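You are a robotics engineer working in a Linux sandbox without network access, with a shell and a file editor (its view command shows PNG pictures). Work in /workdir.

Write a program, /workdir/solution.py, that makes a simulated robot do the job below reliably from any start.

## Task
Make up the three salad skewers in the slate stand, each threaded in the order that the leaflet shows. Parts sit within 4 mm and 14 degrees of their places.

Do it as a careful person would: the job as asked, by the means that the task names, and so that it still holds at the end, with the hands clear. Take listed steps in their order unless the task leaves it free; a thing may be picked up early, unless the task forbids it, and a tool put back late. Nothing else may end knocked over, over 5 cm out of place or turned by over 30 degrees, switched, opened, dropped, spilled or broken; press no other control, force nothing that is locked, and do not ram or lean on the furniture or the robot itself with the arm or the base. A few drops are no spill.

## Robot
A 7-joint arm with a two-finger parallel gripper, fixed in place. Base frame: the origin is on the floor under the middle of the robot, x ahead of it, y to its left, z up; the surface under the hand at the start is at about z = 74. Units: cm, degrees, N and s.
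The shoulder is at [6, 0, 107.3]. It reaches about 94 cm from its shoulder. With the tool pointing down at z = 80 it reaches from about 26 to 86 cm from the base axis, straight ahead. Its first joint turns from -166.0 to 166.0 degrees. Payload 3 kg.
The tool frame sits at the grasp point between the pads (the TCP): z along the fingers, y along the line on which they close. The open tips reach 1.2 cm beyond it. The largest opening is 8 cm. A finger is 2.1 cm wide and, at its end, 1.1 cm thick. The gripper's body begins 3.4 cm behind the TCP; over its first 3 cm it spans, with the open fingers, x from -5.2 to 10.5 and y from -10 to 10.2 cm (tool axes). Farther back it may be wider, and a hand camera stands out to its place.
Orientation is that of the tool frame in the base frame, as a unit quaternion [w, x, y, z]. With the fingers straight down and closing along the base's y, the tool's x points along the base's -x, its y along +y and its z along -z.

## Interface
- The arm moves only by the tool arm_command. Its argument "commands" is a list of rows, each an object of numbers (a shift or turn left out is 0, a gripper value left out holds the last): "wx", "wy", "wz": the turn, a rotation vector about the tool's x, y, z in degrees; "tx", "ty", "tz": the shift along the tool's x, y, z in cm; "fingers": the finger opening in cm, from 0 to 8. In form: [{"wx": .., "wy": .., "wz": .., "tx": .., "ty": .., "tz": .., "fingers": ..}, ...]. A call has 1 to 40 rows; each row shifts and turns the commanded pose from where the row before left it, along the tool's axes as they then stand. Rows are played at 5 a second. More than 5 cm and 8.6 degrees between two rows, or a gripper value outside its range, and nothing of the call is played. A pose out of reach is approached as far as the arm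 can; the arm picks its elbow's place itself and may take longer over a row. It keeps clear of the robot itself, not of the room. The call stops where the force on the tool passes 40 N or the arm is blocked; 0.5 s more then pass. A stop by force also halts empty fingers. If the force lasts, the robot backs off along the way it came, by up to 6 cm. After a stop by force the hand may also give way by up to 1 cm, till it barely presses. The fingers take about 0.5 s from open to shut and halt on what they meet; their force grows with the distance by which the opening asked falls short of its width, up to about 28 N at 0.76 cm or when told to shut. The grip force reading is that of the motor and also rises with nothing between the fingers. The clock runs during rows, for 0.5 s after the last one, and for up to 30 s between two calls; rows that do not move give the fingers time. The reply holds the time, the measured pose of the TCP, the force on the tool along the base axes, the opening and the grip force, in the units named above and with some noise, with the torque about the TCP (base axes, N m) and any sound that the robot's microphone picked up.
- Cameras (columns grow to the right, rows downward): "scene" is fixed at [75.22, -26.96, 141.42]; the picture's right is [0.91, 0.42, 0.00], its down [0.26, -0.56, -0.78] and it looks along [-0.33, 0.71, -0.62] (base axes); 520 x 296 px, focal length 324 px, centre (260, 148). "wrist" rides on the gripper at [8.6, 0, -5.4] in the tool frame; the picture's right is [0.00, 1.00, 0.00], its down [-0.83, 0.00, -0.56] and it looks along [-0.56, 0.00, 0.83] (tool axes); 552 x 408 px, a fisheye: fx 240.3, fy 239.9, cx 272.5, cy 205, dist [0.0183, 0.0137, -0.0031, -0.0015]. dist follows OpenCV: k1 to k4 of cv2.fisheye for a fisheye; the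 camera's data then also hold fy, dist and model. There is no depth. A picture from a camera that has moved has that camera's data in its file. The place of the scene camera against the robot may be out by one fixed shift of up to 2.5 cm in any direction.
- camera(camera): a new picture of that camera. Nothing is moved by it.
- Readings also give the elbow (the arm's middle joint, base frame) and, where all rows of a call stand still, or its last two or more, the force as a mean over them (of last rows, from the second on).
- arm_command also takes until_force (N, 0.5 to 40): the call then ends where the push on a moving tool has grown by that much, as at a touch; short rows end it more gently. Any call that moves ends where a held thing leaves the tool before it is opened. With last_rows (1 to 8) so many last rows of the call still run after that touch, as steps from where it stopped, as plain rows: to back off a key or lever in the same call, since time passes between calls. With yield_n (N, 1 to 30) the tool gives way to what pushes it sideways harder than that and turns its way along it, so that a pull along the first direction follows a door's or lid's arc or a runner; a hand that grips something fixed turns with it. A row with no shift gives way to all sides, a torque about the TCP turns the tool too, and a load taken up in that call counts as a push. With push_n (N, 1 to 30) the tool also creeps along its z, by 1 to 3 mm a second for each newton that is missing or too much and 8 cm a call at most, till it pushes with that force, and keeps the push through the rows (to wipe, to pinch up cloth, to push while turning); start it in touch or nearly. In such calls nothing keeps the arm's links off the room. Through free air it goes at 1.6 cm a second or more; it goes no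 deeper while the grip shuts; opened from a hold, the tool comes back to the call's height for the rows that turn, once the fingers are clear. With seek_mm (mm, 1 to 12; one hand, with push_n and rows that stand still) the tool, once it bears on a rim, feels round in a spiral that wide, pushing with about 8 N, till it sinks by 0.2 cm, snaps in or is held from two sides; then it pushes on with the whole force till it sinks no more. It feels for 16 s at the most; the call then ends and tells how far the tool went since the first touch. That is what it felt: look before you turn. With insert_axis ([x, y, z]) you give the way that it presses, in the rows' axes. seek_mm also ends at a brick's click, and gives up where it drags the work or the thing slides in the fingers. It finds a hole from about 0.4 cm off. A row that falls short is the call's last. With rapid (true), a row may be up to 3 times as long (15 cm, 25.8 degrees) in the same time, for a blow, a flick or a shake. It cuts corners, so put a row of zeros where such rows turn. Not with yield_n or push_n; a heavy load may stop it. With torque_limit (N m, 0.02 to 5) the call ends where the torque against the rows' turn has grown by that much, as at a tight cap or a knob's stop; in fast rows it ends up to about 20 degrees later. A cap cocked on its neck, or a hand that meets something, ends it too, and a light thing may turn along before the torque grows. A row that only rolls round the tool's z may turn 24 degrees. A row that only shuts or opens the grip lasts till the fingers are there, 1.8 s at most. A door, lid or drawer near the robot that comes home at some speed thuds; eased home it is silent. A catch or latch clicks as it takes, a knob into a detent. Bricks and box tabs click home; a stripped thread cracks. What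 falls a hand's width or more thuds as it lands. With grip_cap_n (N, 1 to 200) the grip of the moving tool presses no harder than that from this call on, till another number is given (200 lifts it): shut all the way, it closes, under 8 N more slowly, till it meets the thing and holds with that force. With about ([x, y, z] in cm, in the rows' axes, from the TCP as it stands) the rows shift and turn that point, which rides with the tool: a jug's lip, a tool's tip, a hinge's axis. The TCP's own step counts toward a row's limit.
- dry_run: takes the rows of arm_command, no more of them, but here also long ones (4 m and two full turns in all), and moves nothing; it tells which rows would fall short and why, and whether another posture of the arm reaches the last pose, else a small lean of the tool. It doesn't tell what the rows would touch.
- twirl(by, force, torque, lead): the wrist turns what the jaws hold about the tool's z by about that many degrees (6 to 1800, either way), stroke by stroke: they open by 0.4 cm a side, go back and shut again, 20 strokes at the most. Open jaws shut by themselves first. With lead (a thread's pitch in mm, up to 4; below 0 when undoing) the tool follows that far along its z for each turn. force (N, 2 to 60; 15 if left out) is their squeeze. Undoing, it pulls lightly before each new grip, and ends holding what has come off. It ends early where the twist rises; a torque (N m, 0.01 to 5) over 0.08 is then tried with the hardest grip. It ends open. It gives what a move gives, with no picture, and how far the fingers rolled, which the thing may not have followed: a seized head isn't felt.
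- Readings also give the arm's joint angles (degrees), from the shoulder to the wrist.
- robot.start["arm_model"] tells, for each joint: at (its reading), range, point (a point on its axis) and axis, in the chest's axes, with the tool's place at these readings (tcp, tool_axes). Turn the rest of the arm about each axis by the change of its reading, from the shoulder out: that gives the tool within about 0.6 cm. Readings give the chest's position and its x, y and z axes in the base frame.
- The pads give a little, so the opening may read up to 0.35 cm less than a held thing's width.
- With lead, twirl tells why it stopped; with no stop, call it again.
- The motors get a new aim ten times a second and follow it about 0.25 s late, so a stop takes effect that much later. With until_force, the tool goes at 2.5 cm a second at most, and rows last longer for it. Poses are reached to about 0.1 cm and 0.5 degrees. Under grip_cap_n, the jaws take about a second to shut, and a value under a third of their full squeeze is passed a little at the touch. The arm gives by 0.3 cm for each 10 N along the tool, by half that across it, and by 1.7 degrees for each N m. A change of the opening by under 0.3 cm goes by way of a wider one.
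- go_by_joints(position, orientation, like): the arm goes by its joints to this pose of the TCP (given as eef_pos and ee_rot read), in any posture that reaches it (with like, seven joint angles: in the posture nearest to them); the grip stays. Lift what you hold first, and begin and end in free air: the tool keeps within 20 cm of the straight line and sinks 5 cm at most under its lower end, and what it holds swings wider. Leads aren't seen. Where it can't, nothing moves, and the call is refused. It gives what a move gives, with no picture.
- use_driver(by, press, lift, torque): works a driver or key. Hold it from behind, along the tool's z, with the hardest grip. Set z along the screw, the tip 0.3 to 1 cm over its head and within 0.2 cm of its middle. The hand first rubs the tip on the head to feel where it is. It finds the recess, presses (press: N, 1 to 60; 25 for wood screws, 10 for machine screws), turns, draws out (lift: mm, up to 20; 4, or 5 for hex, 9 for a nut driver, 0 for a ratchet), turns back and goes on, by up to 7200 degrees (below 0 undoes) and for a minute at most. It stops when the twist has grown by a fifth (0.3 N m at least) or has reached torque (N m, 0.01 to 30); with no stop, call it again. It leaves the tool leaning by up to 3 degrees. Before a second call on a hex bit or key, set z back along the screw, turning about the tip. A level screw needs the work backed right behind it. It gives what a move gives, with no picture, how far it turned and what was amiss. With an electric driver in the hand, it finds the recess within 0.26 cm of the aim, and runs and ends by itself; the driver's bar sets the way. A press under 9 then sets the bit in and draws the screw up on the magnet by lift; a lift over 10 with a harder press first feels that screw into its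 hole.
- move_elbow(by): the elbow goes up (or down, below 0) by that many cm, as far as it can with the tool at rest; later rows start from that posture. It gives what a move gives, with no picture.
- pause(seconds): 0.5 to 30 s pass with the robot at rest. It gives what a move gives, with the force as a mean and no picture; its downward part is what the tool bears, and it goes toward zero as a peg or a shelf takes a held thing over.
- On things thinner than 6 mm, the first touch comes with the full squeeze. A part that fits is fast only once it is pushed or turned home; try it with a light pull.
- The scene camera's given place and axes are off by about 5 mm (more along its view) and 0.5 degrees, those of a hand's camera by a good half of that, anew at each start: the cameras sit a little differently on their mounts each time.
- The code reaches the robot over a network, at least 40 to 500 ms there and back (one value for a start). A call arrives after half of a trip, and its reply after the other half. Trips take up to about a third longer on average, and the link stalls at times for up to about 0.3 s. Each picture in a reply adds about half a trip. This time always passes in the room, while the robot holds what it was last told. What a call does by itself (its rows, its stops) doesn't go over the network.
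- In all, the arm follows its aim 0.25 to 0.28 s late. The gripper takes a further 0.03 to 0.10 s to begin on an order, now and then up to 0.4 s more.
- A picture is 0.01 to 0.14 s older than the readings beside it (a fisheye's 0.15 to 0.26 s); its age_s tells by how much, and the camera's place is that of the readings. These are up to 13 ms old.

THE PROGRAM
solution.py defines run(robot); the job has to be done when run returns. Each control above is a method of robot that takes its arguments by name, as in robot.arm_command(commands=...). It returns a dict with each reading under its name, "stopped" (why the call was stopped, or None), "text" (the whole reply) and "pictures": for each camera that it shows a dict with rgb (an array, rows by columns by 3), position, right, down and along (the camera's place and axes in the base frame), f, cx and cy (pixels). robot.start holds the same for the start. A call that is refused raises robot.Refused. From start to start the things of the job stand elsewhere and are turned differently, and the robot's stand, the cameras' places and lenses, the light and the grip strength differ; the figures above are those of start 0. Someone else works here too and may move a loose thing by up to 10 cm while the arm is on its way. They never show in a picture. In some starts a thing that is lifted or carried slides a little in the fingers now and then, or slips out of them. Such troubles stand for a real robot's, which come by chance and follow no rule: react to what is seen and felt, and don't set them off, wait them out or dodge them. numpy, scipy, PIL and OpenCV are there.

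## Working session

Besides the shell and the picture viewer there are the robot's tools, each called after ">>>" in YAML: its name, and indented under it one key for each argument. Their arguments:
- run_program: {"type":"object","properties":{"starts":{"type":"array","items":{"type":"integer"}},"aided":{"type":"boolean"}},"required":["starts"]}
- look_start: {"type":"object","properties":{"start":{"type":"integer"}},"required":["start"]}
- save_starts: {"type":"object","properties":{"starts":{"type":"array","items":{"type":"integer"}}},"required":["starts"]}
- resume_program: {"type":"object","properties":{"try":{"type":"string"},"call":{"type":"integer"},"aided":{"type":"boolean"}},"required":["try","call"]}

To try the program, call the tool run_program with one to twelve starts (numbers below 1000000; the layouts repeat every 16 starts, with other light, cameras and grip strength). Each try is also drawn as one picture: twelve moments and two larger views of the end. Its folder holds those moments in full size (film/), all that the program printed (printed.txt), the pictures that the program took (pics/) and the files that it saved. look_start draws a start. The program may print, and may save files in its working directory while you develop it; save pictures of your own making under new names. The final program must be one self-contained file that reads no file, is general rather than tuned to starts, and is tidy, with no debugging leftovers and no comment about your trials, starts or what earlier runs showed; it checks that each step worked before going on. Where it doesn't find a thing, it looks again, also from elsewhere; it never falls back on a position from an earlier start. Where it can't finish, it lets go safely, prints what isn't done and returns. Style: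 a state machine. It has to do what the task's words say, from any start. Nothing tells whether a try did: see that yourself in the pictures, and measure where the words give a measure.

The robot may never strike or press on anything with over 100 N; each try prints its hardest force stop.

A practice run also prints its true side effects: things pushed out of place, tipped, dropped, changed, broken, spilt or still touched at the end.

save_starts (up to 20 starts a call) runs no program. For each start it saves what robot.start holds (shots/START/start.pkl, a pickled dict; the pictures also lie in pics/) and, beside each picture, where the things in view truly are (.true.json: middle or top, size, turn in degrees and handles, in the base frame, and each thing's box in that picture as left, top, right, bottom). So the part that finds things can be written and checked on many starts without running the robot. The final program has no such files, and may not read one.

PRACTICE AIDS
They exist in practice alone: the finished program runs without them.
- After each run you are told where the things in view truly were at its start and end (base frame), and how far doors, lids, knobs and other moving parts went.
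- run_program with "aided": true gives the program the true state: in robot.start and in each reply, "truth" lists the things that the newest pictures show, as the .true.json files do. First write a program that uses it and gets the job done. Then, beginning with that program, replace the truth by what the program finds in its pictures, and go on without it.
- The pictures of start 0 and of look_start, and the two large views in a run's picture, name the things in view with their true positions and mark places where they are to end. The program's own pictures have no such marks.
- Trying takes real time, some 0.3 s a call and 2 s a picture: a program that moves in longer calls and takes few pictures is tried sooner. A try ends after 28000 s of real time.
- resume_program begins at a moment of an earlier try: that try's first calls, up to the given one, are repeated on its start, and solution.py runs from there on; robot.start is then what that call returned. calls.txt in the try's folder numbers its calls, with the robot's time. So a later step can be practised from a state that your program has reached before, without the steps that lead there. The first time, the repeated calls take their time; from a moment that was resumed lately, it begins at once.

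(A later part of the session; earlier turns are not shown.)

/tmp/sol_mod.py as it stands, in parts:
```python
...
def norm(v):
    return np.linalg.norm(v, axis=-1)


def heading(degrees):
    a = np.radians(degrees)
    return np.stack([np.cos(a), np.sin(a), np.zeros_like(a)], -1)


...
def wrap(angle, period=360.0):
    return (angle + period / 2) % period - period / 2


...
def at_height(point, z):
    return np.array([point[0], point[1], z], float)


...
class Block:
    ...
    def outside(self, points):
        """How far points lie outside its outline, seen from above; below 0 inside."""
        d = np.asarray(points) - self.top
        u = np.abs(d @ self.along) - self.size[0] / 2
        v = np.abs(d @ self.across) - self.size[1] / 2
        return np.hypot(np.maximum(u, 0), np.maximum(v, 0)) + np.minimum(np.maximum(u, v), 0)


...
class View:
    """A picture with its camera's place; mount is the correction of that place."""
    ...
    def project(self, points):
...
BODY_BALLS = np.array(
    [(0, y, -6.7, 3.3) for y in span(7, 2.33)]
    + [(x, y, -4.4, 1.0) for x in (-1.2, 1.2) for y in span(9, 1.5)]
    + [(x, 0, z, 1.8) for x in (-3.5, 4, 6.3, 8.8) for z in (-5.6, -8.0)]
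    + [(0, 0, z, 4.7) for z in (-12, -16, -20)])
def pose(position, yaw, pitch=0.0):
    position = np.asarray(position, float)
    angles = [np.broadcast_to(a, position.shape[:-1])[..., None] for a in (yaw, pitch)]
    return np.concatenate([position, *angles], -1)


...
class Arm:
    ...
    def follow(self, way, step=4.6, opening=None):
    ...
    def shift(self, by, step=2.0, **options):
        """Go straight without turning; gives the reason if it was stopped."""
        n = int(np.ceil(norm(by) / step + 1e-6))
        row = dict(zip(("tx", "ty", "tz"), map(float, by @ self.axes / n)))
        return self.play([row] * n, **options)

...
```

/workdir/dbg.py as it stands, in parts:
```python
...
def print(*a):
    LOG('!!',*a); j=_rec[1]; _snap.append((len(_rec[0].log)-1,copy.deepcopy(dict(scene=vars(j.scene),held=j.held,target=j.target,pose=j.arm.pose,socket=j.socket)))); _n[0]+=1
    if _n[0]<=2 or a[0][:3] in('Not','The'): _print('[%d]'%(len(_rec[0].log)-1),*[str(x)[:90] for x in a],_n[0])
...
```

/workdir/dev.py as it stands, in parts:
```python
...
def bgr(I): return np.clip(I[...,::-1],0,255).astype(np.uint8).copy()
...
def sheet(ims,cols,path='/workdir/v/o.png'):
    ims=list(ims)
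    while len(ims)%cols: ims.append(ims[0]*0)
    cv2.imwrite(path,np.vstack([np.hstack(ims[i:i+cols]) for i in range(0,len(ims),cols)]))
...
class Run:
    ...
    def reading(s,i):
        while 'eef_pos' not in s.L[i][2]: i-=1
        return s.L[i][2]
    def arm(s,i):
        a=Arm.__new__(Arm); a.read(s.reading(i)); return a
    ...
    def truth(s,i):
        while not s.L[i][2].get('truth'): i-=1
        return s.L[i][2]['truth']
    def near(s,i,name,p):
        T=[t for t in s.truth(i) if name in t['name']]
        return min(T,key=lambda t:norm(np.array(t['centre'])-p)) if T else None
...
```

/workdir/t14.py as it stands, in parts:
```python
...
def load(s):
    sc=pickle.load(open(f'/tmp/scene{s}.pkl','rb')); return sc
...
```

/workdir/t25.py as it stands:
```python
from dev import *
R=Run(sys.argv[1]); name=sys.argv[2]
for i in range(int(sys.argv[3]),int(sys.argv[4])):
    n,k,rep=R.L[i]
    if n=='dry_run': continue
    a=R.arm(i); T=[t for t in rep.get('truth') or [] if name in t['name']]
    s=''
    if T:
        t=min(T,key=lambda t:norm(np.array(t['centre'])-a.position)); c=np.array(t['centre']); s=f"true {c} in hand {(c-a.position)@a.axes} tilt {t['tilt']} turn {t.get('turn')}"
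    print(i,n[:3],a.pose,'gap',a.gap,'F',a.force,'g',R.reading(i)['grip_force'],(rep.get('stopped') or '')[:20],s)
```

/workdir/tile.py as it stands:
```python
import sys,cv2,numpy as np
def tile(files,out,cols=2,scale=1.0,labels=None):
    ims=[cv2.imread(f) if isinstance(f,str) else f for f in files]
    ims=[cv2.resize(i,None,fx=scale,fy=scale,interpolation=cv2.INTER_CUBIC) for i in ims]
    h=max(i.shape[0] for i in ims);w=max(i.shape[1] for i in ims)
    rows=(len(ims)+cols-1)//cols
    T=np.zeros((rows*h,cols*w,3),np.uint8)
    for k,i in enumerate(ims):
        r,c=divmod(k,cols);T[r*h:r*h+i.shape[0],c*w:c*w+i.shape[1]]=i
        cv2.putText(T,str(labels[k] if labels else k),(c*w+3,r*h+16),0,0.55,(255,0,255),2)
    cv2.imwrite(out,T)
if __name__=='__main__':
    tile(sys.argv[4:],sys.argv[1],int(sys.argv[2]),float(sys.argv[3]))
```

```bash
cd /workdir && for r in 35 37; do echo == $r; grep -n -E -A6 "piece cheese" runs/019_start$r/dbg.txt | cut -c1-200; done
```

```text
== 35
27:[248 p48] piece cheese [49.14 48.06 76.2 ] 0.00 2 2.00
28-[251 p48] grasp [49.18 48.06 76.7  -4.28 -5.  ] 3.20 nan
29-[262 p51] rod [ 0.02  0.1  12.65] held [ 0.05 -0.    0.56] [ 0.    0.06 -0.  ] [-0.05  0.    0.56]
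30-[271 p51] feel 0.00 0.00 0.00 4.50 4.40
31-[274 p52] check 1.00
32:[280 p54] piece cheese [55.64 48.92 76.2 ] 0.00 2 2.00
33-[282 p54] grasp [ 55.67  48.88  76.7  -47.94  -5.  ] 3.20 nan
34-[292 p57] rod [-0.1   0.02 12.65] held [-0.09 -0.    0.41] [-0.01  0.08  0.12] [-0.14 -0.    1.68]
35-[294 p57] feel 0.00 0.00 0.00 4.43 4.40
36-[297 p58] check 1.00
37-[303 p60] piece tomato [42.13 66.43 75.15] 0.00 2 2.00
38-[305 p60] grasp [ 42.13  66.43  75.35 105.     0.  ] 3.79 nan
--
86:[579 p116] piece cheese [69.76 34.3  75.08] 86.93 4 -0.23
87-[582 p116] grasp [ 69.98  33.85  75.95 116.27  30.  ] 3.27 -50.00
88-[583 p117] !! take_piece: the cheese has moved
89:[598 p121] piece cheese [69.76 34.28 75.02] 89.52 4 1.03
90-[601 p121] grasp [ 69.96  33.83  75.89 114.07  30.  ] 3.23 -50.00
91-[609 p122] put [ 45.39  38.84  77.09 120.   -50.  ]
92:[620 p124] piece cheese [45.52 38.4  76.2 ] 0.00 2 2.00
93-[622 p124] grasp [45.56 38.42 76.7  29.34 -5.  ] 3.20 nan
94-[632 p127] rod [-0.11  0.02 12.65] held [ 0.12 -0.    0.37] [-0.    0.07  0.04] [-0.01 -0.    0.1 ]
95-[636 p127] feel 0.00 0.00 0.00 3.71 3.60
96-[639 p128] check 1.00
97-[645 p130] piece tomato [21.19 52.97 75.15] 0.00 2 1.74
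98-[647 p130] grasp [21.19 52.97 75.35 30.    0.  ] 3.80 nan
== 37
20:[217 p45] piece cheese [52.24 20.26 76.2 ] 0.00 2 2.00
21-[219 p45] grasp [ 52.23  20.3   76.7  104.42  -5.  ] 3.20 nan
22-[229 p48] rod [-0.02 -0.05 12.61] held [-0.06 -0.    0.47] [ 0.   -0.03 -0.05] [-0.47  0.    5.48]
23-[233 p48] feel 0.00 0.00 0.00 4.24 4.30
24-[236 p49] check 1.00
25:[242 p51] piece cheese [54.45 47.33 76.2 ] 0.00 2 2.00
26-[244 p51] grasp [ 54.49  47.3   76.7  -39.48  -5.  ] 3.20 nan
27-[255 p54] rod [ 0.03  0.03 12.61] held [-0.04  0.    0.59] [ 0.   -0.05 -0.04] [-0.1   0.    1.14]
28-[260 p54] feel 0.00 0.00 0.00 4.61 4.40
29-[263 p55] check 1.00
30-[269 p57] piece tomato [46.17 54.94 76.35] 0.00 2 2.00
31-[271 p57] grasp [ 46.17  54.96  76.65 105.    -5.  ] 3.80 nan
--
83:[594 p121] piece cheese [39.02 20.6  75.  ] 0.00 2 2.00
84-[597 p121] grasp [39.05 20.64 75.5  53.96 -5.  ] 3.20 nan
85-[609 p124] rod [ 0.04  0.04 12.61] held [-0.14 -0.    0.5 ] [ 0.   -0.05 -0.02] [-0.03  0.    0.32]
86-[614 p124] feel 0.00 0.00 0.00 3.62 3.60
87-[617 p125] check 1.00
88-[623 p127] piece tomato [42.63 60.28 75.15] 0.00 2 2.00
89-[626 p127] grasp [42.65 60.28 75.45 15.   -5.  ] 3.80 nan
```

```bash
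cd /workdir && (nohup python -u t38.py 1 150 > /tmp/t38a.txt 2>&1 &) ; sed -i "s/'F',a.force,/'F',np.array(R.reading(i)['wrist_force']),/" t25.py; python t25.py 019_start35 cheese 620 645 | cut -c1-220; python t25.py 019_start37 cheese 217 238 | cut -c1-220
```

```text
620 cam [46.46 38.82 81.92 29.68  4.81] gap 7.96 F [-1.4  0.5 -0.2] g 0.0  true [45.7 38.5 76.2] in hand [1.3  0.12 5.63] tilt 0 turn None
622 arm [45.56 38.44 80.68 29.47 -5.12] gap 4.77 F [-0.4  0.3  0.4] g 0.0  true [45.7 38.5 76.2] in hand [-0.55 -0.01  4.45] tilt 0 turn None
623 cam [45.56 38.44 80.68 29.47 -5.12] gap 4.77 F [-0.4  0.3  0.4] g 0.0  true [45.7 38.5 76.2] in hand [-0.55 -0.01  4.45] tilt 0 turn None
624 arm [45.65 38.48 76.56 29.47 -5.12] gap 3.17 F [ 0.5  0.9 -0.2] g 0.1  true [45.7 38.5 76.2] in hand [-0.09 -0.01  0.35] tilt 0 turn None
625 arm [45.65 38.47 76.56 29.47 -5.12] gap 1.94 F [ 0.3 -0.2  1.1] g 9.8  true [45.7 38.5 76.2] in hand [-0.09  0.    0.35] tilt 0 turn None
626 arm [45.53 38.48 79.59 29.47 -5.12] gap 1.94 F [ 0.1 -0.6 -0.2] g 9.6  true [45.6 38.5 79.2] in hand [-0.11 -0.02  0.38] tilt 0 turn None
628 arm [24.28 61.78 94.34 99.59 -4.99] gap 1.94 F [-0.5  0.4 -0.3] g 9.4  true [24.3 61.8 94. ] in hand [-0.05 -0.02  0.34] tilt 0 turn None
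629 cam [24.28 61.78 94.34 99.59 -4.99] gap 1.94 F [-0.5  0.4 -0.3] g 9.4  true [24.3 61.8 94. ] in hand [-0.05 -0.02  0.34] tilt 0 turn None
631 arm [25.85 61.44 94.41 45.22 -5.09] gap 1.94 F [ 0.3 -0.9 -0.4] g 9.8  true [25.9 61.5 94. ] in hand [-0.11  0.01  0.4 ] tilt 0 turn None
632 cam [25.85 61.44 94.41 45.22 -5.09] gap 1.94 F [ 0.3 -0.9 -0.4] g 9.8  true [25.9 61.5 94. ] in hand [-0.11  0.01  0.4 ] tilt 0 turn None
633 arm [24.64 60.17 92.72 45.22 -5.09] gap 1.94 F [ 1.  -0.3 -0.1] g 9.5  true [24.7 60.2 92.4] in hand [-0.09 -0.02  0.31] tilt 0 turn None
634 arm [24.77 60.08 92.73 45.22 -5.09] gap 1.94 F [-0.8  0.3 -1.2] g 9.6  true [24.8 60.1 92.4] in hand [-0.06 -0.01  0.33] tilt 0 turn None
635 arm [24.67 60.07 92.72 45.22 -5.09] gap 1.94 F [-0.3 -0.2  0. ] g 9.7  true [24.7 60.1 92.4] in hand [-0.07 -0.    0.31] tilt 0 turn None
636 arm [24.59 59.87 87.71 45.22 -5.19] gap 1.94 F [-0.4  1.1  0.3] g 9.7  true [24.6 59.9 87.3] in hand [-0.07  0.01  0.41] tilt 0 turn None
637 arm [24.58 59.87 87.72 44.71 -5.09] gap 3.94 F [-0.4  0.5 -0.2] g 0.0  true [24.7 60.  87.1] in hand [-0.23  0.01  0.6 ] tilt 0 turn None
638 arm [24.64 60.01 93.98 44.71 -5.09] gap 3.94 F [-0.5  0.2  0.3] g 0.1  true [24.7 60.  87.1] in hand [-0.65 -0.05  6.85] tilt 0 turn None
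639 cam [24.64 60.01 93.98 44.71 -5.09] gap 3.94 F [-0.5  0.2  0.3] g 0.1  true [24.7 60.  87.1] in hand [-0.65 -0.05  6.85] tilt 0 turn None
641 arm [18.83 52.42 81.58 15.3  19.65] gap 7.94 F [ 0.6 -0.6  0.5] g 0.0  true [24.7 60.  87.1] in hand [-9.07  5.78 -2.61] tilt 0 turn None
642 cam [18.83 52.42 81.58 15.3  19.65] gap 7.94 F [ 0.6 -0.6  0.5] g 0.0  true [24.7 60.  87.1] in hand [-9.07  5.78 -2.61] tilt 0 turn None
644 arm [ 22.62  47.15  91.33 104.86  -0.27] gap 7.94 F [-0.4 -0.2  0.1] g 0.1  true [24.7 60.  87.1] in hand [-11.91  -5.29   4.19] tilt 0 turn None
217 cam [ 51.49  20.9   81.76 134.67   4.83] gap 7.98 F [ 0.  -0.1  0.5] g 0.0  true [52.2 20.2 76.2] in hand [ 1.46 -0.02  5.46] tilt 0 turn None
219 arm [ 52.26  20.31  80.57 104.46  -4.86] gap 5.02 F [ 0.1 -0.1  0.8] g 0.1  true [52.2 20.2 76.2] in hand [-0.28  0.06  4.36] tilt 0 turn None
220 cam [ 52.26  20.31  80.57 104.46  -4.86] gap 5.02 F [ 0.1 -0.1  0.8] g 0.1  true [52.2 20.2 76.2] in hand [-0.28  0.06  4.36] tilt 0 turn None
221 arm [ 52.16  20.22  76.67 104.46  -4.86] gap 3.18 F [-0.1 -0.2 -0.3] g 0.0  true [52.2 20.2 76.2] in hand [-0.01 -0.04  0.47] tilt 0 turn None
222 arm [ 52.15  20.23  76.66 104.46  -4.86] gap 1.96 F [-0.4 -0.3  0.6] g 9.7  true [52.2 20.2 76.2] in hand [ 0.   -0.04  0.46] tilt 1 turn None
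223 arm [ 52.14  20.21  79.69 104.41  -5.  ] gap 1.95 F [ 1.  -0.2  0.3] g 10.1  true [52.1 20.2 79.3] in hand [-0.03  0.04  0.39] tilt 1 turn None
225 arm [ 26.23  52.59  94.34 100.15  -4.8 ] gap 1.95 F [ 0.9  0.4 -0.5] g 10.2  true [26.2 52.5 93.9] in hand [0.05 0.05 0.45] tilt 1 turn None
226 cam [ 26.23  52.59  94.34 100.15  -4.8 ] gap 1.95 F [ 0.9  0.4 -0.5] g 10.2  true [26.2 52.5 93.9] in hand [0.05 0.05 0.45] tilt 1 turn None
228 arm [28.49 52.18 94.5  45.23 -4.67] gap 1.95 F [-0.3  0.8  0.6] g 10.4  true [28.5 52.2 94.1] in hand [-0.05  0.01  0.4 ] tilt 1 turn None
229 cam [28.49 52.18 94.5  45.23 -4.67] gap 1.95 F [-0.3  0.8  0.6] g 10.4  true [28.5 52.2 94.1] in hand [-0.05  0.01  0.4 ] tilt 1 turn None
230 arm [26.64 51.04 92.67 44.7  -4.85] gap 1.95 F [ 0.8 -0.8 -0.4] g 9.6  true [26.6 51.  92.2] in hand [ 0.02 -0.    0.47] tilt 1 turn None
231 arm [26.92 50.78 92.62 44.7  -4.85] gap 1.95 F [-0.1  0.2  0. ] g 9.6  true [26.9 50.8 92.2] in hand [-0.04  0.03  0.42] tilt 1 turn None
232 arm [26.87 50.92 92.73 44.7  -4.85] gap 1.95 F [0.3 0.1 0.5] g 9.9  true [26.8 50.9 92.3] in hand [0.03 0.03 0.43] tilt 1 turn None
233 arm [26.77 50.71 87.19 44.7  -4.85] gap 1.95 F [-0.6  0.5 -0.6] g 9.4  true [26.7 50.7 86.7] in hand [0.02 0.04 0.49] tilt 1 turn None
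234 arm [26.78 50.75 87.21 44.7  -4.85] gap 3.93 F [0.3 0.4 0.5] g 0.1  true [26.8 50.9 80. ] in hand [-0.73  0.06  7.17] tilt 0 turn None
235 arm [26.78 50.59 93.92 44.61 -4.73] gap 3.93 F [0.4 0.3 1.4] g 0.1  true [26.8 50.9 80. ] in hand [-1.38  0.22 13.85] tilt 0 turn None
236 cam [26.78 50.59 93.92 44.61 -4.73] gap 3.93 F [0.4 0.3 1.4] g 0.1  true [26.8 50.9 80. ] in hand [-1.38  0.22 13.85] tilt 0 turn None
```

```bash
cd /workdir && cat > t40.py <<'E'
from dev import *
R=Run(sys.argv[1])
print([t for t in R.truth(len(R.L)-1) if 'cheese' in t['name'] or 'slate' in t['name']][:2])
last={}
for i,(n,k,rep) in enumerate(R.L):
    for t in rep.get('truth') or []:
        if 'cheese' in t['name'] and R.stand.outside(np.array(t['centre']))<0:
            c=np.array(t['centre']); key=int(round((c-R.stand.top)@R.stand.along/8))
            y=[v for kk,v in t.items() if 'turn' in kk or 'yaw' in kk]
            if last.get(key)!=y: print(i,n,key,c,y,R.arm(i).pose,R.arm(i).gap)
            last[key]=y
E
python t40.py 019_start35; python t40.py 019_start37
```

```text
[{'name': 'cheese cube', 'centre': [19.1, 65.7, 81.4], 'size': [2.0, 2.0, 2.0], 'yaw': -135.0, 'tilt': 0, 'foot_top_z': [80.4, 82.4]}, {'name': 'cheese cube', 'centre': [24.8, 60.1, 87.1], 'size': [2.0, 2.0, 2.0], 'yaw': -55.0, 'tilt': 0, 'foot_top_z': [86.1, 88.1]}]
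258 arm_command 1 [32.1 54.  93.9] [-100.0] [32.14 54.04 94.36 -9.88 -5.06] 1.93
261 arm_command 1 [31.5 55.8 93.9] [-46.0] [31.49 55.78 94.38 44.19 -4.85] 1.93
272 arm_command 1 [30.4 54.5 80. ] [-47.0] [30.51 54.53 87.04 44.71 -5.24] 3.94
288 arm_command -1 [18.6 67.8 93.6] [-80.0] [18.58 67.66 94.05 99.59 -5.22] 1.95
291 arm_command -1 [20.3 67.1 94. ] [-135.0] [20.28 67.08 94.4  45.22 -5.05] 1.95
628 arm_command 0 [24.3 61.8 94. ] [10.0] [24.28 61.78 94.34 99.59 -4.99] 1.94
629 camera 0 [24.3 61.8 94. ] [9.0] [24.28 61.78 94.34 99.59 -4.99] 1.94
631 arm_command 0 [25.9 61.5 94. ] [-45.0] [25.85 61.44 94.41 45.22 -5.09] 1.94
650 arm_command 0 [25.2 60.4 87.1] [-46.0] [21.23 52.89 77.4  30.02 -0.08] 3.84
652 arm_command 0 [25.2 60.4 87.1] [-48.0] [21.15 52.91 76.95 30.13  0.06] 3.84
653 arm_command 0 [25.2 60.4 87.2] [-51.0] [21.12 52.95 76.89 30.16  0.14] 3.84
654 arm_command 0 [25.2 60.4 87.2] [-47.0] [21.23 52.86 76.88 30.16  0.25] 3.84
655 arm_command 0 [24.7 60.  87.1] [-46.0] [21.28 52.87 93.86 30.13  0.03] 3.84
668 arm_command 0 [25.2 60.4 87.2] [-50.0] [21.12 53.14 77.38 30.13  0.  ] 3.8
669 arm_command 0 [25.2 60.4 87.1] [-49.0] [21.15 53.09 77.17 30.13  0.03] 3.8
670 arm_command 0 [25.2 60.5 87.1] [-51.0] [21.17 53.11 77.18 30.27  0.17] 3.8
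711 arm_command 0 [25.2 60.5 87.1] [-53.0] [21.02 52.94 76.77 29.66 -0.06] 3.8
712 arm_command 0 [25.2 60.5 87.1] [-54.0] [21.   52.91 75.33 29.8  -0.06] 3.8
713 arm_command 0 [25.2 60.5 87.1] [-55.0] [20.99 52.86 75.36 30.02 -0.14] 2.41
[{'name': 'cheese cube', 'centre': [26.9, 50.9, 80.0], 'size': [2.0, 2.0, 2.0], 'yaw': 44.0, 'tilt': 0, 'foot_top_z': [79.0, 81.0]}, {'name': 'cheese cube', 'centre': [21.2, 56.7, 87.1], 'size': [2.0, 2.0, 2.0], 'yaw': 50.0, 'tilt': 0, 'foot_top_z': [86.1, 88.1]}]
225 arm_command 1 [26.2 52.5 93.9] [100.0] [ 26.23  52.59  94.34 100.15  -4.8 ] 1.95
228 arm_command 1 [28.5 52.2 94.1] [45.0] [28.49 52.18 94.5  45.23 -4.67] 1.95
230 arm_command 1 [26.6 51.  92.2] [44.0] [26.64 51.04 92.67 44.7  -4.85] 1.95
251 arm_command -1 [15.3 64.  93.8] [10.0] [15.34 64.04 94.37 99.91 -5.46] 1.94
254 arm_command -1 [16.8 63.6 93.8] [-45.0] [16.81 63.63 94.36 45.31 -4.91] 1.94
261 arm_command -1 [15.5 62.2 81.4] [-35.0] [15.47 62.2  86.99 45.24 -5.12] 3.93
605 arm_command 0 [21.1 58.8 93.8] [100.0] [21.1  58.79 94.3  99.83 -5.29] 1.94
608 arm_command 0 [22.6 57.6 93.9] [45.0] [22.57 57.56 94.35 45.33 -5.09] 1.94
615 arm_command 0 [21.3 56.8 87.1] [50.0] [21.09 56.45 87.89 44.82 -5.09] 3.95
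```

```bash
cd /workdir && cat > t41.py <<'E'
from dev import *
rows=[]
for d in sorted(glob.glob('runs/'+sys.argv[1]+'_*')):
    R=Run(d)
    for i,(n,k,rep) in enumerate(R.L):
        if n=='arm_command' and 'grip_cap_n' in k and k['commands'][0]['fingers']>0:
            a=R.arm(i-1)
            if R.stand.outside(a.position)>0 or a.position[2]>91: continue
            T=[t for t in R.truth(i-1) if 'cheese' in t['name'] and norm(np.array(t['centre'])-a.position)<1.3]
            if not T: continue
            j=i-1
            while 'until_force' in R.L[j][1]: j-=1
            b=R.arm(j); drift=(a.position-b.position)
            after=R.near(i+2,'cheese',at_height(a.position,83)); end=R.near(len(R.L)-1,'cheese',np.array(after['centre']))
            f=lambda t:wrap(t['yaw']-R.stand.yaw,90)
            print(d[5:],i,'drift x %.2f y %.2f'%(drift@heading(a.pose[3]),drift@heading(a.pose[3]+90)),'z %.1f'%after['centre'][2],'yaw %.0f -> %.0f end %.0f'%(f(T[0]),f(after),f(end)))
E
python t41.py 01[59] | awk '{printf "%s   %s", $0, (NR%2?"":"\n")}' | sed 's/_start//g; s/drift//g'; cat /tmp/t38a.txt
```

```text
01517 240  x 0.06 y -0.06 z 80.0 yaw 0 -> 0 end -1   01517 273  x 0.11 y -0.04 z 81.4 yaw 0 -> 0 end 0   
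01519 220  x 0.03 y -0.03 z 80.0 yaw -0 -> -0 end -0   01519 250  x -0.03 y -0.06 z 81.4 yaw 1 -> -0 end -0   
01520 263  x -0.11 y -0.15 z 81.4 yaw 1 -> -0 end -0   01520 598  x -0.10 y 0.03 z 87.1 yaw 1 -> 1 end 1   
01522 216  x 0.23 y 0.01 z 80.0 yaw 0 -> -1 end -1   01522 246  x -0.04 y -0.04 z 81.4 yaw 0 -> 0 end 0   
01522 505  x -0.06 y -0.01 z 87.1 yaw -1 -> -1 end -1   01523 239  x -0.15 y -0.00 z 80.0 yaw -0 -> -0 end -0   
01523 270  x 0.03 y -0.01 z 81.4 yaw -0 -> -0 end -0   01523 536  x -0.11 y 0.04 z 87.1 yaw -0 -> -0 end -0   
01524 202  x 0.20 y 0.01 z 80.0 yaw 1 -> 1 end 2   01524 231  x 0.04 y 0.01 z 81.4 yaw -0 -> -0 end -0   
01525 231  x 0.14 y 0.00 z 80.0 yaw -0 -> -0 end -2   01525 276  x 0.12 y 0.02 z 81.4 yaw -0 -> -0 end -0   
01525 580  x 0.10 y 0.00 z 87.1 yaw -0 -> -0 end -0   01526 231  x -0.21 y -0.03 z 80.0 yaw -0 -> -0 end -0   
01526 262  x 0.08 y 0.06 z 81.4 yaw 1 -> -0 end -0   01526 598  x 0.12 y -0.04 z 87.1 yaw 1 -> 1 end 1   
01527 231  x -0.08 y -0.06 z 80.0 yaw 0 -> 0 end 0   01527 257  x -0.14 y 0.18 z 81.4 yaw -1 -> -1 end -1   
01527 563  x -0.14 y 0.01 z 87.1 yaw 0 -> 0 end 0   01528 210  x 0.01 y -0.01 z 80.0 yaw -0 -> -0 end -0   
01528 235  x -0.23 y -0.13 z 81.4 yaw -0 -> -0 end -0   01528 560  x 0.11 y -0.13 z 87.1 yaw -0 -> -0 end -0   
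01531 260  x 0.17 y 0.06 z 80.0 yaw 0 -> 2 end 2   01531 286  x -0.27 y 0.04 z 81.4 yaw 0 -> 0 end 1   
01531 571  x 0.09 y 0.04 z 87.1 yaw 0 -> 0 end 0   01932 318  x -0.04 y -0.01 z 80.0 yaw 0 -> 1 end 1   
01932 345  x -0.09 y -0.03 z 81.4 yaw 0 -> 0 end 0   01932 1894  x 0.14 y 0.04 z 87.1 yaw 0 -> 0 end 0   
01933 228  x 0.19 y -0.04 z 80.0 yaw 0 -> 1 end 1   01933 538  x 0.04 y -0.03 z 87.1 yaw 0 -> 0 end 0   
01934 216  x 0.23 y 0.03 z 80.0 yaw -0 -> -0 end -0   01934 249  x -0.04 y 0.08 z 81.4 yaw -0 -> -0 end -0   
01934 592  x -0.11 y 0.04 z 87.1 yaw -0 -> -0 end -0   01935 272  x 0.19 y 0.01 z 80.0 yaw -1 -> -2 end -2   
01935 295  x -0.13 y 0.03 z 81.4 yaw 0 -> 0 end 0   01935 637  x -0.20 y -0.08 z 87.1 yaw 0 -> 0 end -10   
01936 279  x 0.01 y -0.07 z 80.0 yaw 1 -> 1 end 2   01936 309  x -0.02 y -0.01 z 81.4 yaw -0 -> -0 end -0   
01936 614  x -0.06 y 0.01 z 87.1 yaw 1 -> 1 end 1   01937 234  x -0.22 y -0.08 z 80.0 yaw -1 -> -1 end -1   
01937 261  x -0.18 y -0.04 z 81.4 yaw 0 -> 10 end 10   01937 615  x -0.16 y -0.04 z 87.1 yaw 0 -> 5 end 5   
01939 238  x -0.07 y 0.03 z 80.0 yaw 1 -> -0 end 1   01939 265  x 0.12 y 0.01 z 81.4 yaw -0 -> -0 end -0   
01939 547  x -0.06 y -0.06 z 87.1 yaw -0 -> -0 end -0   01942 225  x -0.03 y -0.07 z 80.0 yaw -0 -> -0 end -0   
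01942 251  x -0.10 y 0.01 z 81.4 yaw -0 -> -1 end -1   01942 570  x -0.05 y -0.01 z 87.1 yaw -0 -> -0 end -0   
01943 385  x -0.09 y -0.02 z 80.0 yaw -0 -> -0 end -0   01943 410  x -0.16 y -0.13 z 81.4 yaw -0 -> -0 end -0   
01943 676  x -0.02 y -0.06 z 87.1 yaw -0 -> -0 end -0   01945 238  x -0.14 y -0.04 z 80.0 yaw -0 -> -0 end -1   
01945 263  x 0.11 y -0.23 z 81.4 yaw -0 -> -0 end -0   01945 593  x -0.16 y -0.09 z 87.1 yaw -0 -> -0 end -0   
01946 222  x -0.30 y 0.00 z 80.0 yaw 0 -> 0 end 0   01946 248  x -0.17 y 0.06 z 81.4 yaw 0 -> 0 end 0   
01946 602  x -0.06 y 0.06 z 87.1 yaw 0 -> 0 end 0   01947 308  x -0.12 y 0.01 z 80.0 yaw -0 -> -0 end -0   
01947 349  x -0.12 y 0.04 z 81.4 yaw -0 -> -0 end -0   01947 678  x -0.03 y 0.09 z 87.1 yaw -0 -> 1 end 1   
```

View /workdir/start0/pics/000_scene.png

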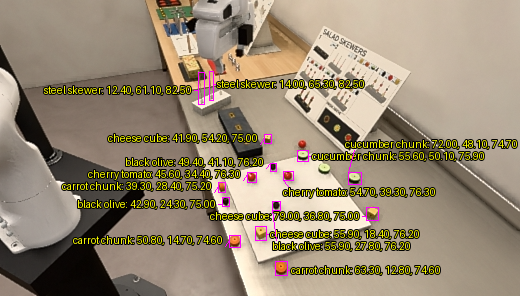

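```bash
cd /workdir && cp solution.py /tmp/sol_dbg_019.py && cat > solution.py <<'E'
import numpy as np, pickle
from scipy.spatial.transform import Rotation
def run(robot):
    p=robot.start['pictures']['scene']; c=np.array(p['position']); al=np.array(p['along']); dn=np.array(p['down']); rt=np.array(p['right'])
    tcp=c+40*al+11*dn
    A=np.stack([np.cross(rt,dn),rt,dn],-1)
    out=[]
    x,y,z,w=Rotation.from_matrix(A).as_quat()
    r=robot.go_by_joints(position=tcp.tolist(),orientation=[w,x,y,z])
    print(r['text'])
    j=r['joint angles'][6]
    r=robot.arm_command(commands=[{'wz':(-200-j)/20}]*20+[{'tx':0}]*2); print(r['joint angles'])
    for k in range(15):
        pic=robot.camera(camera='scene')['pictures']['scene']
        out.append((r['eef_pos'],r['ee_rot'],r['joint angles'],pic))
        r=robot.arm_command(commands=[{'wz':11.25}]*2+[{'tx':0}]*2)
    print(r['joint angles'])
    pickle.dump(out,open('hull.pkl','wb'))
E
```

```text
(no output)
```

>>> run_program:
  starts: [0]
  aided: true

```text
start 0: the program ran to its end; ended at 36 s after 32 calls; force stops 0; side effects: none; picture: runs/020_start0/film.png
truly, at the start (base frame, cm): steel skewer middle [12.4, 61.1, 82.5], turned 69.0 degrees; steel skewer middle [14.0, 65.3, 82.5], turned 69.0 degrees; steel skewer middle [15.6, 69.5, 82.5], turned 69.0 degrees; cucumber chunk middle [55.6, 50.1, 75.9], turned -80.0 degrees; cheese cube middle [79.0, 36.8, 75.0], turned 164.0 degrees; cherry tomato middle [54.7, 39.3, 76.3], turned -171.0 degrees; carrot chunk middle [50.8, 14.7, 74.6], turned -68.0 degrees; black olive middle [49.4, 41.1, 76.2], turned -125.0 degrees; carrot chunk middle [63.3, 12.8, 74.6], turned -3.0 degrees; cherry tomato middle [45.6, 34.4, 76.3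], turned -79.0 degrees; cucumber chunk middle [72.0, 48.1, 74.7], turned 110.0 degrees; black olive middle [42.9, 24.3, 75.0], turned 156.0 degrees; cheese cube middle [41.9, 54.2, 75.0], turned 12.0 degrees; cheese cube middle [55.9, 18.4, 76.2], turned -35.0 degrees; black olive middle [55.9, 27.8, 76.2], turned 175.0 degrees; carrot chunk middle [39.3, 28.4, 75.2], turned -42.0 degrees
truly, at the end (base frame, cm): cheese cube middle [79.0, 36.8, 75.0], turned 164.0 degrees; carrot chunk middle [50.8, 14.7, 74.6], turned -68.0 degrees; carrot chunk middle [63.3, 12.8, 74.6], turned -3.0 degrees; cucumber chunk middle [72.0, 48.1, 74.7], turned 110.0 degrees; cheese cube middle [55.9, 18.4, 76.2], turned -35.0 degrees; brown take-away box left inner wall middle [91.7, -8.2, 74.1], turned to 0.0 degrees (shut 90.0, open 0.0); brown take-away box left wall top middle [93.7, -10.3, 74.1], turned to 0.0 degrees (shut 90.0, open 0.0); brown take-away box left front ear middle [90.9, -18.3, 74.1], turned to -0.0 degrees (shut 90.0, open 0.0)
truly, parts that move: brown take-away box left inner wall turns from 90 (shut) to 0 (open) degrees: 0 at the start, 0 to 0 on the way, 0 at the end; brown take-away box left wall top turns from 90 (shut) to 0 (open) degrees: 0 at the start, 0 to 0 on the way, 0 at the end; brown take-away box left front ear turns from 90 (shut) to 0 (open) degrees: -0 at the start, -0 to -0 on the way, -0 at the end
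clock: 2.0
eef_pos: [65.01, -4.73, 108.05]
ee_rot: [0.275, 0.511, 0.795, -0.177]
wrist_force: [-1.0, -0.9, -0.2]
torque: [0.04, -0.01, 0.0]
finger_gap: 7.99
grip_force: 0.1
joint angles: [18.8, 2.0, -15.8, 120.6, -46.1, 51.9, 96.2]
elbow: [15.5, 0.73, 138.5]
chest position: [0.01, -0.03, 107.29]
chest axes: [[1.0, -0.0002, 0.0], [0.0002, 1.0, 0.0], [0.0, 0.0, 1.0]]
[13.2, 2.1, -9.8, 120.5, -46.5, 52.4, -199.5]
[85.1, 52.6, -93.8, 122.6, 27.6, 43.3, 88.6]
```

```bash
cd /workdir && cat > t42.py <<'E'
from dev import *
out=pickle.load(open('runs/020_start0/hull.pkl','rb')); ims=[]
for pos,q,j,pic in out[:14:1]:
    v=View(pic); A=Rotation.from_quat([*q[1:],q[0]]).as_matrix(); pos=np.array(pos)
    k=2.4; I=cv2.resize(bgr(v.raw),None,fx=k,fy=k,interpolation=cv2.INTER_CUBIC)
    for b in BODY_BALLS:
        c=pos+A@b[:3]; uv=(v.project(c)+.5)*k; cv2.circle(I,tuple(uv.astype(int)),int(k*b[3]*324/norm(c-v.origin)),(0,0,255),1)
    uv=(v.project(pos)+.5)*k; cv2.circle(I,tuple(uv.astype(int)),3,(0,255,0),-1)
    I=I[60:620,624-240:624+240].copy(); cv2.putText(I,'%d'%j[6]+' right=%s'%(np.array(pic['right'])@A).round(1),(5,550),0,.6,(255,0,0),2); ims.append(I)
sheet(ims[0:12:2],3)
E
python t42.py
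```

```text
(no output)
```

View /workdir/v/o.png

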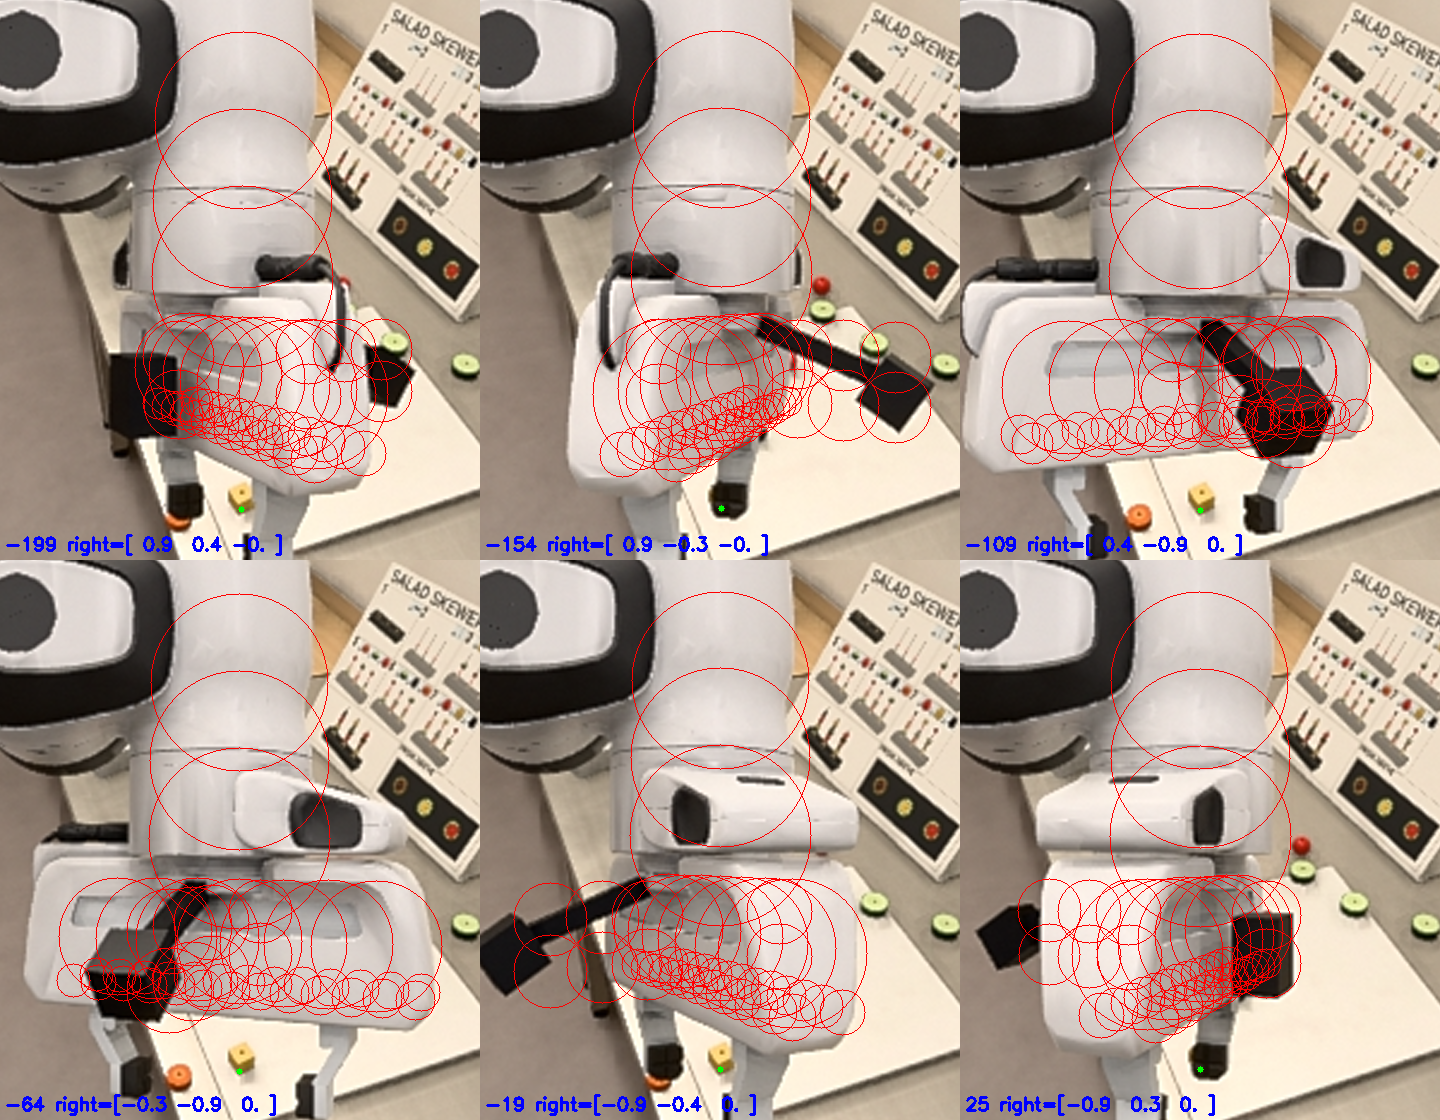

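```bash
cd /workdir && cat > t43.py <<'E'
from dev import *
R=Run(sys.argv[1])
for i in map(int,sys.argv[2:]):
    rep=R.reading(i); a=R.arm(i); T=[(t['name'][:6],np.array(t['centre']),t['tilt']) for t in R.truth(i) if R.stand.outside(np.array(t['centre']))<0 and (t['centre'][2]>86 or 'steel' in t['name'])]
    print(i,R.L[i][0][:3],a.pose,'F',np.array(rep['wrist_force'])@a.axes,'T',np.array(rep['torque'])@a.axes*100,a.joints,(rep.get('stopped') or '')[:15]); print('      ',T)
E
python t43.py 019_start35 647 649 650 651 652 653 654 668 669 670 710 711 712 713 714; cat /tmp/t38a.txt
```

```text
647 arm [21.1  53.05 79.36 30.02 -0.22] F [0.16 0.32 0.  ] T [-2.86  2.97 -3.01] [ 84.7  29.   -9.7 125.7  11.   26.1  36.3] 
       [('steel ', array([19. , 65.7, 82.5]), 1), ('steel ', array([24.8, 60.2, 82.5]), 1), ('steel ', array([30.4, 54.4, 82.5]), 0), ('black ', array([18.8, 65.6, 87. ]), 179), ('cheese', array([24.9, 60.2, 87.1]), 1)]
649 arm [21.24 52.97 79.37 30.02 -0.22] F [ 0.01 -0.22  0.9 ] T [ 0.87  0.5  -1.  ] [ 84.6  28.9  -9.7 125.8  11.1  26.1  36.1] 
       [('steel ', array([19. , 65.7, 82.5]), 1), ('steel ', array([24.8, 60.2, 82.5]), 1), ('steel ', array([30.4, 54.4, 82.5]), 0), ('black ', array([18.8, 65.6, 87. ]), 179), ('cheese', array([24.9, 60.2, 87.1]), 1)]
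650 arm [21.23 52.89 77.4  30.02 -0.08] F [-0.48  1.23 -0.5 ] T [ 1.37 -0.36 -4.  ] [ 83.8  31.6  -8.7 125.2  11.7  23.9  35.6] stopped in row 
       [('steel ', array([19. , 65.7, 82.5]), 1), ('steel ', array([25. , 60.3, 82.5]), 3), ('steel ', array([30.4, 54.4, 82.5]), 0), ('black ', array([18.8, 65.6, 87. ]), 179), ('cheese', array([25.2, 60.4, 87.1]), 3)]
651 arm [21.19 52.9  77.18 30.13  0.06] F [ 0.76  0.09 -0.4 ] T [-4.32 -2.51 -0.01] [ 83.8  31.9  -8.6 125.2  11.7  23.4  35.6] stopped in row 
       [('steel ', array([19. , 65.7, 82.5]), 1), ('steel ', array([25. , 60.3, 82.5]), 3), ('steel ', array([30.4, 54.4, 82.5]), 0), ('black ', array([18.8, 65.6, 87. ]), 179), ('cheese', array([25.2, 60.4, 87.1]), 3)]
652 arm [21.15 52.91 76.95 30.13  0.06] F [ 0.42 -0.33 -0.2 ] T [-1.82 -6.83 -1.02] [ 83.7  32.2  -8.5 125.2  11.7  23.1  35.7] stopped in row 
       [('steel ', array([19. , 65.7, 82.5]), 1), ('steel ', array([25. , 60.3, 82.5]), 3), ('steel ', array([30.4, 54.4, 82.5]), 0), ('black ', array([18.8, 65.6, 87. ]), 179), ('cheese', array([25.2, 60.4, 87.1]), 3)]
653 arm [21.12 52.95 76.89 30.16  0.14] F [ 1.04 -0.2  -0.5 ] T [-0.46 -7.19 -5.01] [ 83.7  32.3  -8.4 125.   11.6  23.1  35.7] stopped in row 
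       [('steel ', array([19. , 65.7, 82.5]), 1), ('steel ', array([25. , 60.3, 82.5]), 3), ('steel ', array([30.4, 54.4, 82.5]), 0), ('black ', array([18.8, 65.6, 87. ]), 179), ('cheese', array([25.2, 60.4, 87.2]), 3)]
654 arm [21.23 52.86 76.88 30.16  0.25] F [ 2.52 -0.16  0.09] T [  2.14 -13.74 -16.02] [ 83.6  32.3  -8.5 125.2  11.5  22.9  35.6] 
       [('steel ', array([19. , 65.7, 82.5]), 1), ('steel ', array([25. , 60.3, 82.5]), 3), ('steel ', array([30.4, 54.4, 82.5]), 0), ('black ', array([18.8, 65.6, 87. ]), 179), ('cheese', array([25.2, 60.4, 87.2]), 3)]
668 arm [21.12 53.14 77.38 30.13  0.  ] F [ 0.67  0.04 -0.3 ] T [ 1.92 -9.29 -5.  ] [ 81.9  31.7  -6.9 124.8   9.1  24.   37.6] stopped in row 
       [('steel ', array([19. , 65.7, 82.5]), 1), ('steel ', array([25. , 60.3, 82.5]), 3), ('steel ', array([30.4, 54.4, 82.5]), 0), ('black ', array([18.8, 65.6, 87. ]), 179), ('cheese', array([25.2, 60.4, 87.2]), 3)]
669 arm [21.15 53.09 77.17 30.13  0.03] F [ 0.12  0.19 -0.1 ] T [-4.91 -7.48 -0.01] [ 81.8  32.   -6.8 124.9   9.1  23.5  37.6] stopped in row 
       [('steel ', array([19. , 65.7, 82.5]), 1), ('steel ', array([25. , 60.3, 82.5]), 3), ('steel ', array([30.4, 54.4, 82.5]), 0), ('black ', array([18.8, 65.6, 87. ]), 179), ('cheese', array([25.2, 60.4, 87.1]), 3)]
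670 arm [21.17 53.11 77.18 30.27  0.17] F [ 1.61  0.02 -0.5 ] T [ -3.76 -11.43  -5.03] [ 81.8  31.9  -6.8 125.    9.   23.3  37.6] stopped in row 
       [('steel ', array([19. , 65.7, 82.5]), 1), ('steel ', array([24.9, 60.3, 82.5]), 3), ('steel ', array([30.4, 54.4, 82.5]), 0), ('black ', array([18.8, 65.6, 87. ]), 179), ('cheese', array([25.2, 60.5, 87.1]), 3)]
710 arm [21.1  52.98 79.39 29.66 -0.17] F [-1.27  0.42 -1.01] T [ 2.73 -0.75  0.01] [ 70.2  28.5   3.5 125.8  -3.9  26.1  47.1] 
       [('steel ', array([19. , 65.7, 82.5]), 1), ('steel ', array([24.9, 60.3, 82.5]), 2), ('steel ', array([30.4, 54.4, 82.5]), 0), ('black ', array([18.8, 65.6, 87. ]), 179), ('cheese', array([25.1, 60.4, 87.1]), 3)]
711 arm [21.02 52.94 76.77 29.66 -0.06] F [-0.35  0.61 -0.3 ] T [-3.48 -1.96  5.  ] [ 70.5  32.1   3.2 125.   -4.4  23.2  47.5] stopped in row 
       [('steel ', array([19. , 65.7, 82.5]), 1), ('steel ', array([24.9, 60.3, 82.5]), 2), ('steel ', array([30.4, 54.4, 82.5]), 0), ('black ', array([18.8, 65.6, 87. ]), 179), ('cheese', array([25.2, 60.5, 87.1]), 3)]
712 arm [21.   52.91 75.33 29.8  -0.06] F [0.88 1.08 0.1 ] T [-0.11 -5.85 -5.98] [ 70.8  34.2   2.9 124.4  -4.7  21.7  47.7] stopped in row 
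       [('steel ', array([19. , 65.7, 82.5]), 1), ('steel ', array([25. , 60.3, 82.5]), 3), ('steel ', array([30.4, 54.4, 82.5]), 0), ('black ', array([18.8, 65.6, 87. ]), 179), ('cheese', array([25.2, 60.5, 87.1]), 3)]
713 arm [20.99 52.86 75.36 30.02 -0.14] F [0.31 0.87 0.3 ] T [ 0.5  -0.86  1.  ] [ 70.6  34.1   3.1 124.5  -4.6  21.7  47.4] 
       [('steel ', array([19. , 65.7, 82.5]), 1), ('steel ', array([24.9, 60.3, 82.5]), 2), ('steel ', array([30.4, 54.4, 82.5]), 0), ('black ', array([18.8, 65.6, 87. ]), 179), ('cheese', array([25.2, 60.5, 87.1]), 3)]
714 arm [21.09 52.96 78.32 30.02 -0.14] F [-0.52  0.51  0.5 ] T [ 0.49 -0.86  4.  ] [ 70.1  30.    3.6 125.6  -4.3  24.8  47.1] 
       [('steel ', array([19. , 65.7, 82.5]), 1), ('steel ', array([24.8, 60.2, 82.5]), 1), ('steel ', array([30.4, 54.4, 82.5]), 0), ('black ', array([18.8, 65.6, 87. ]), 179), ('cheese', array([24.9, 60.2, 87.1]), 1)]
```

```bash
cd /workdir && sed -i 's/out\[:14:1\]/out/; s/sheet(ims\[0:12:2\],3)/sheet([ims[k] for k in (1,9,11,12,13,14)],3)/' t42.py && python t42.py
```

```text
(no output)
```

View /workdir/v/o.png

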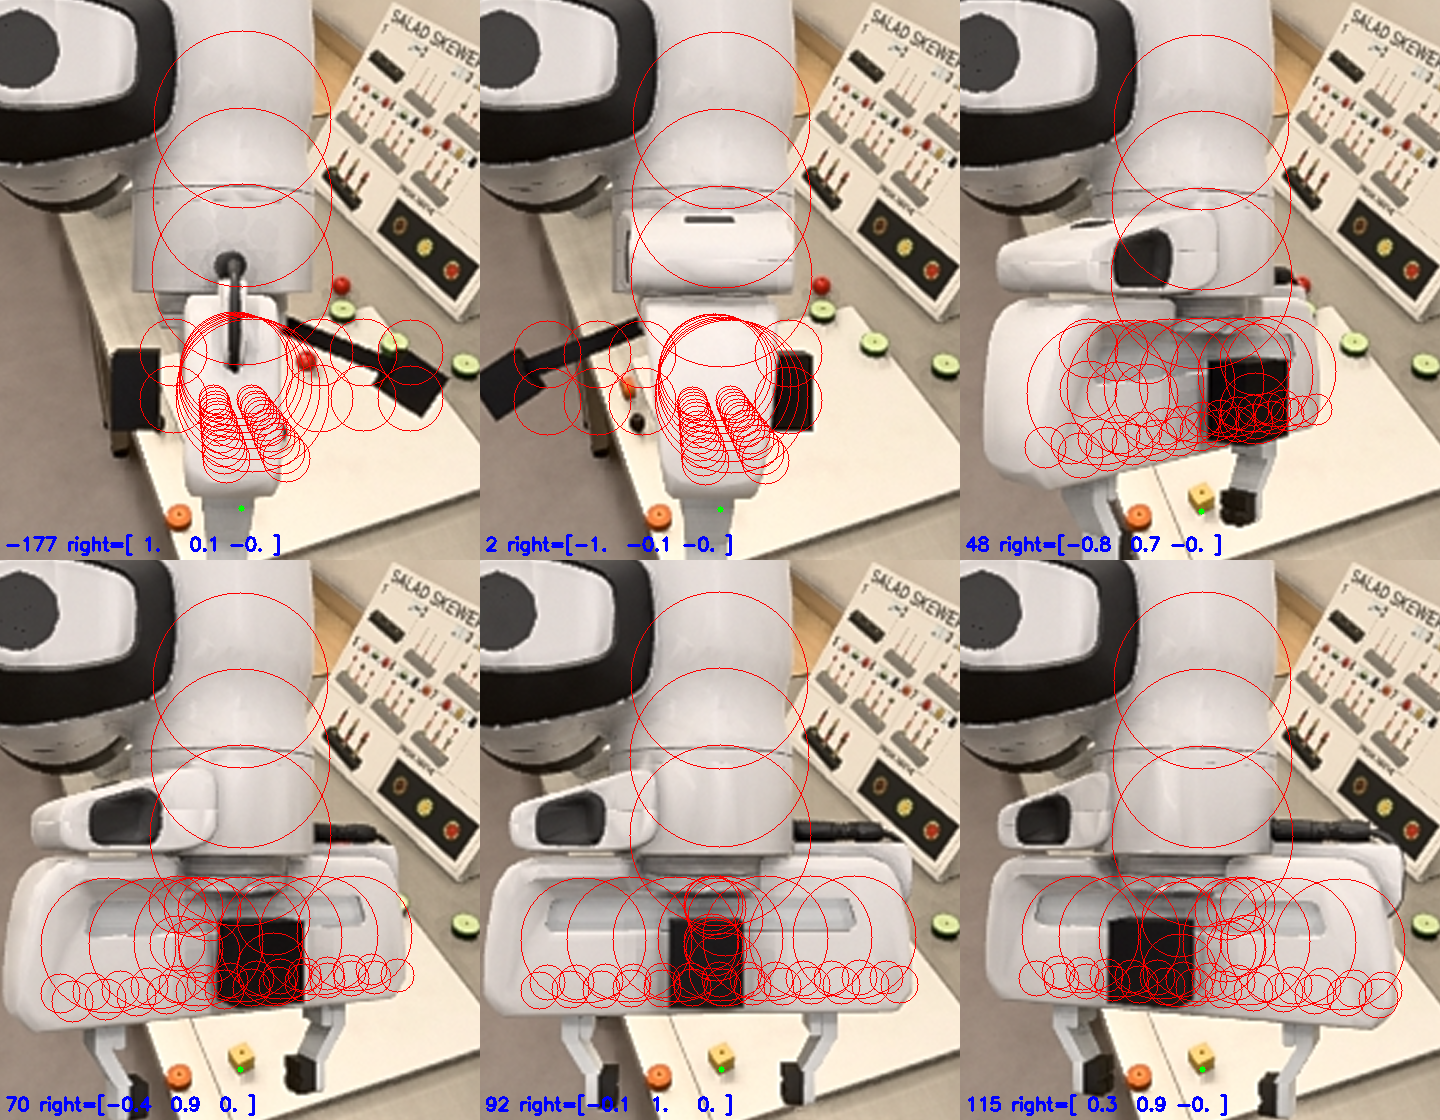

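```bash
cd /workdir && cat src/*.py > solution.py && cat >> solution.py <<'E'

def run(robot):
    arm=Arm(robot); rod=np.array([12.4,61.1,0.]); f=heading(69.); l=heading(159.)
    first=True
    for yaw,far,zs,ys in ((69,8,(85,82,79.5),(0,2,3,4,5,7,-3,-4,-5)),(249,12.5,(82,),(0,1.5,2.5,3.5,5,-2.5))):
        arm.follow([pose(at_height(arm.position,100),arm.pose[3]),pose(at_height(rod-far*f,100),yaw)],opening=2)
        for z in zs:
            out=[]
            for y in ys:
                arm.follow([pose(at_height(rod-far*f-y*l,z),yaw)],step=2)
                s=arm.shift((far-1.5)*f,0.25,until_force=1.5)
                out.append((y,round(float((rod-arm.position)@f),2),bool(s)))
                arm.follow([pose(at_height(rod-far*f-y*l,z),yaw)],step=2)
            print(yaw,z,out)
E
```

```text
(no output)
```

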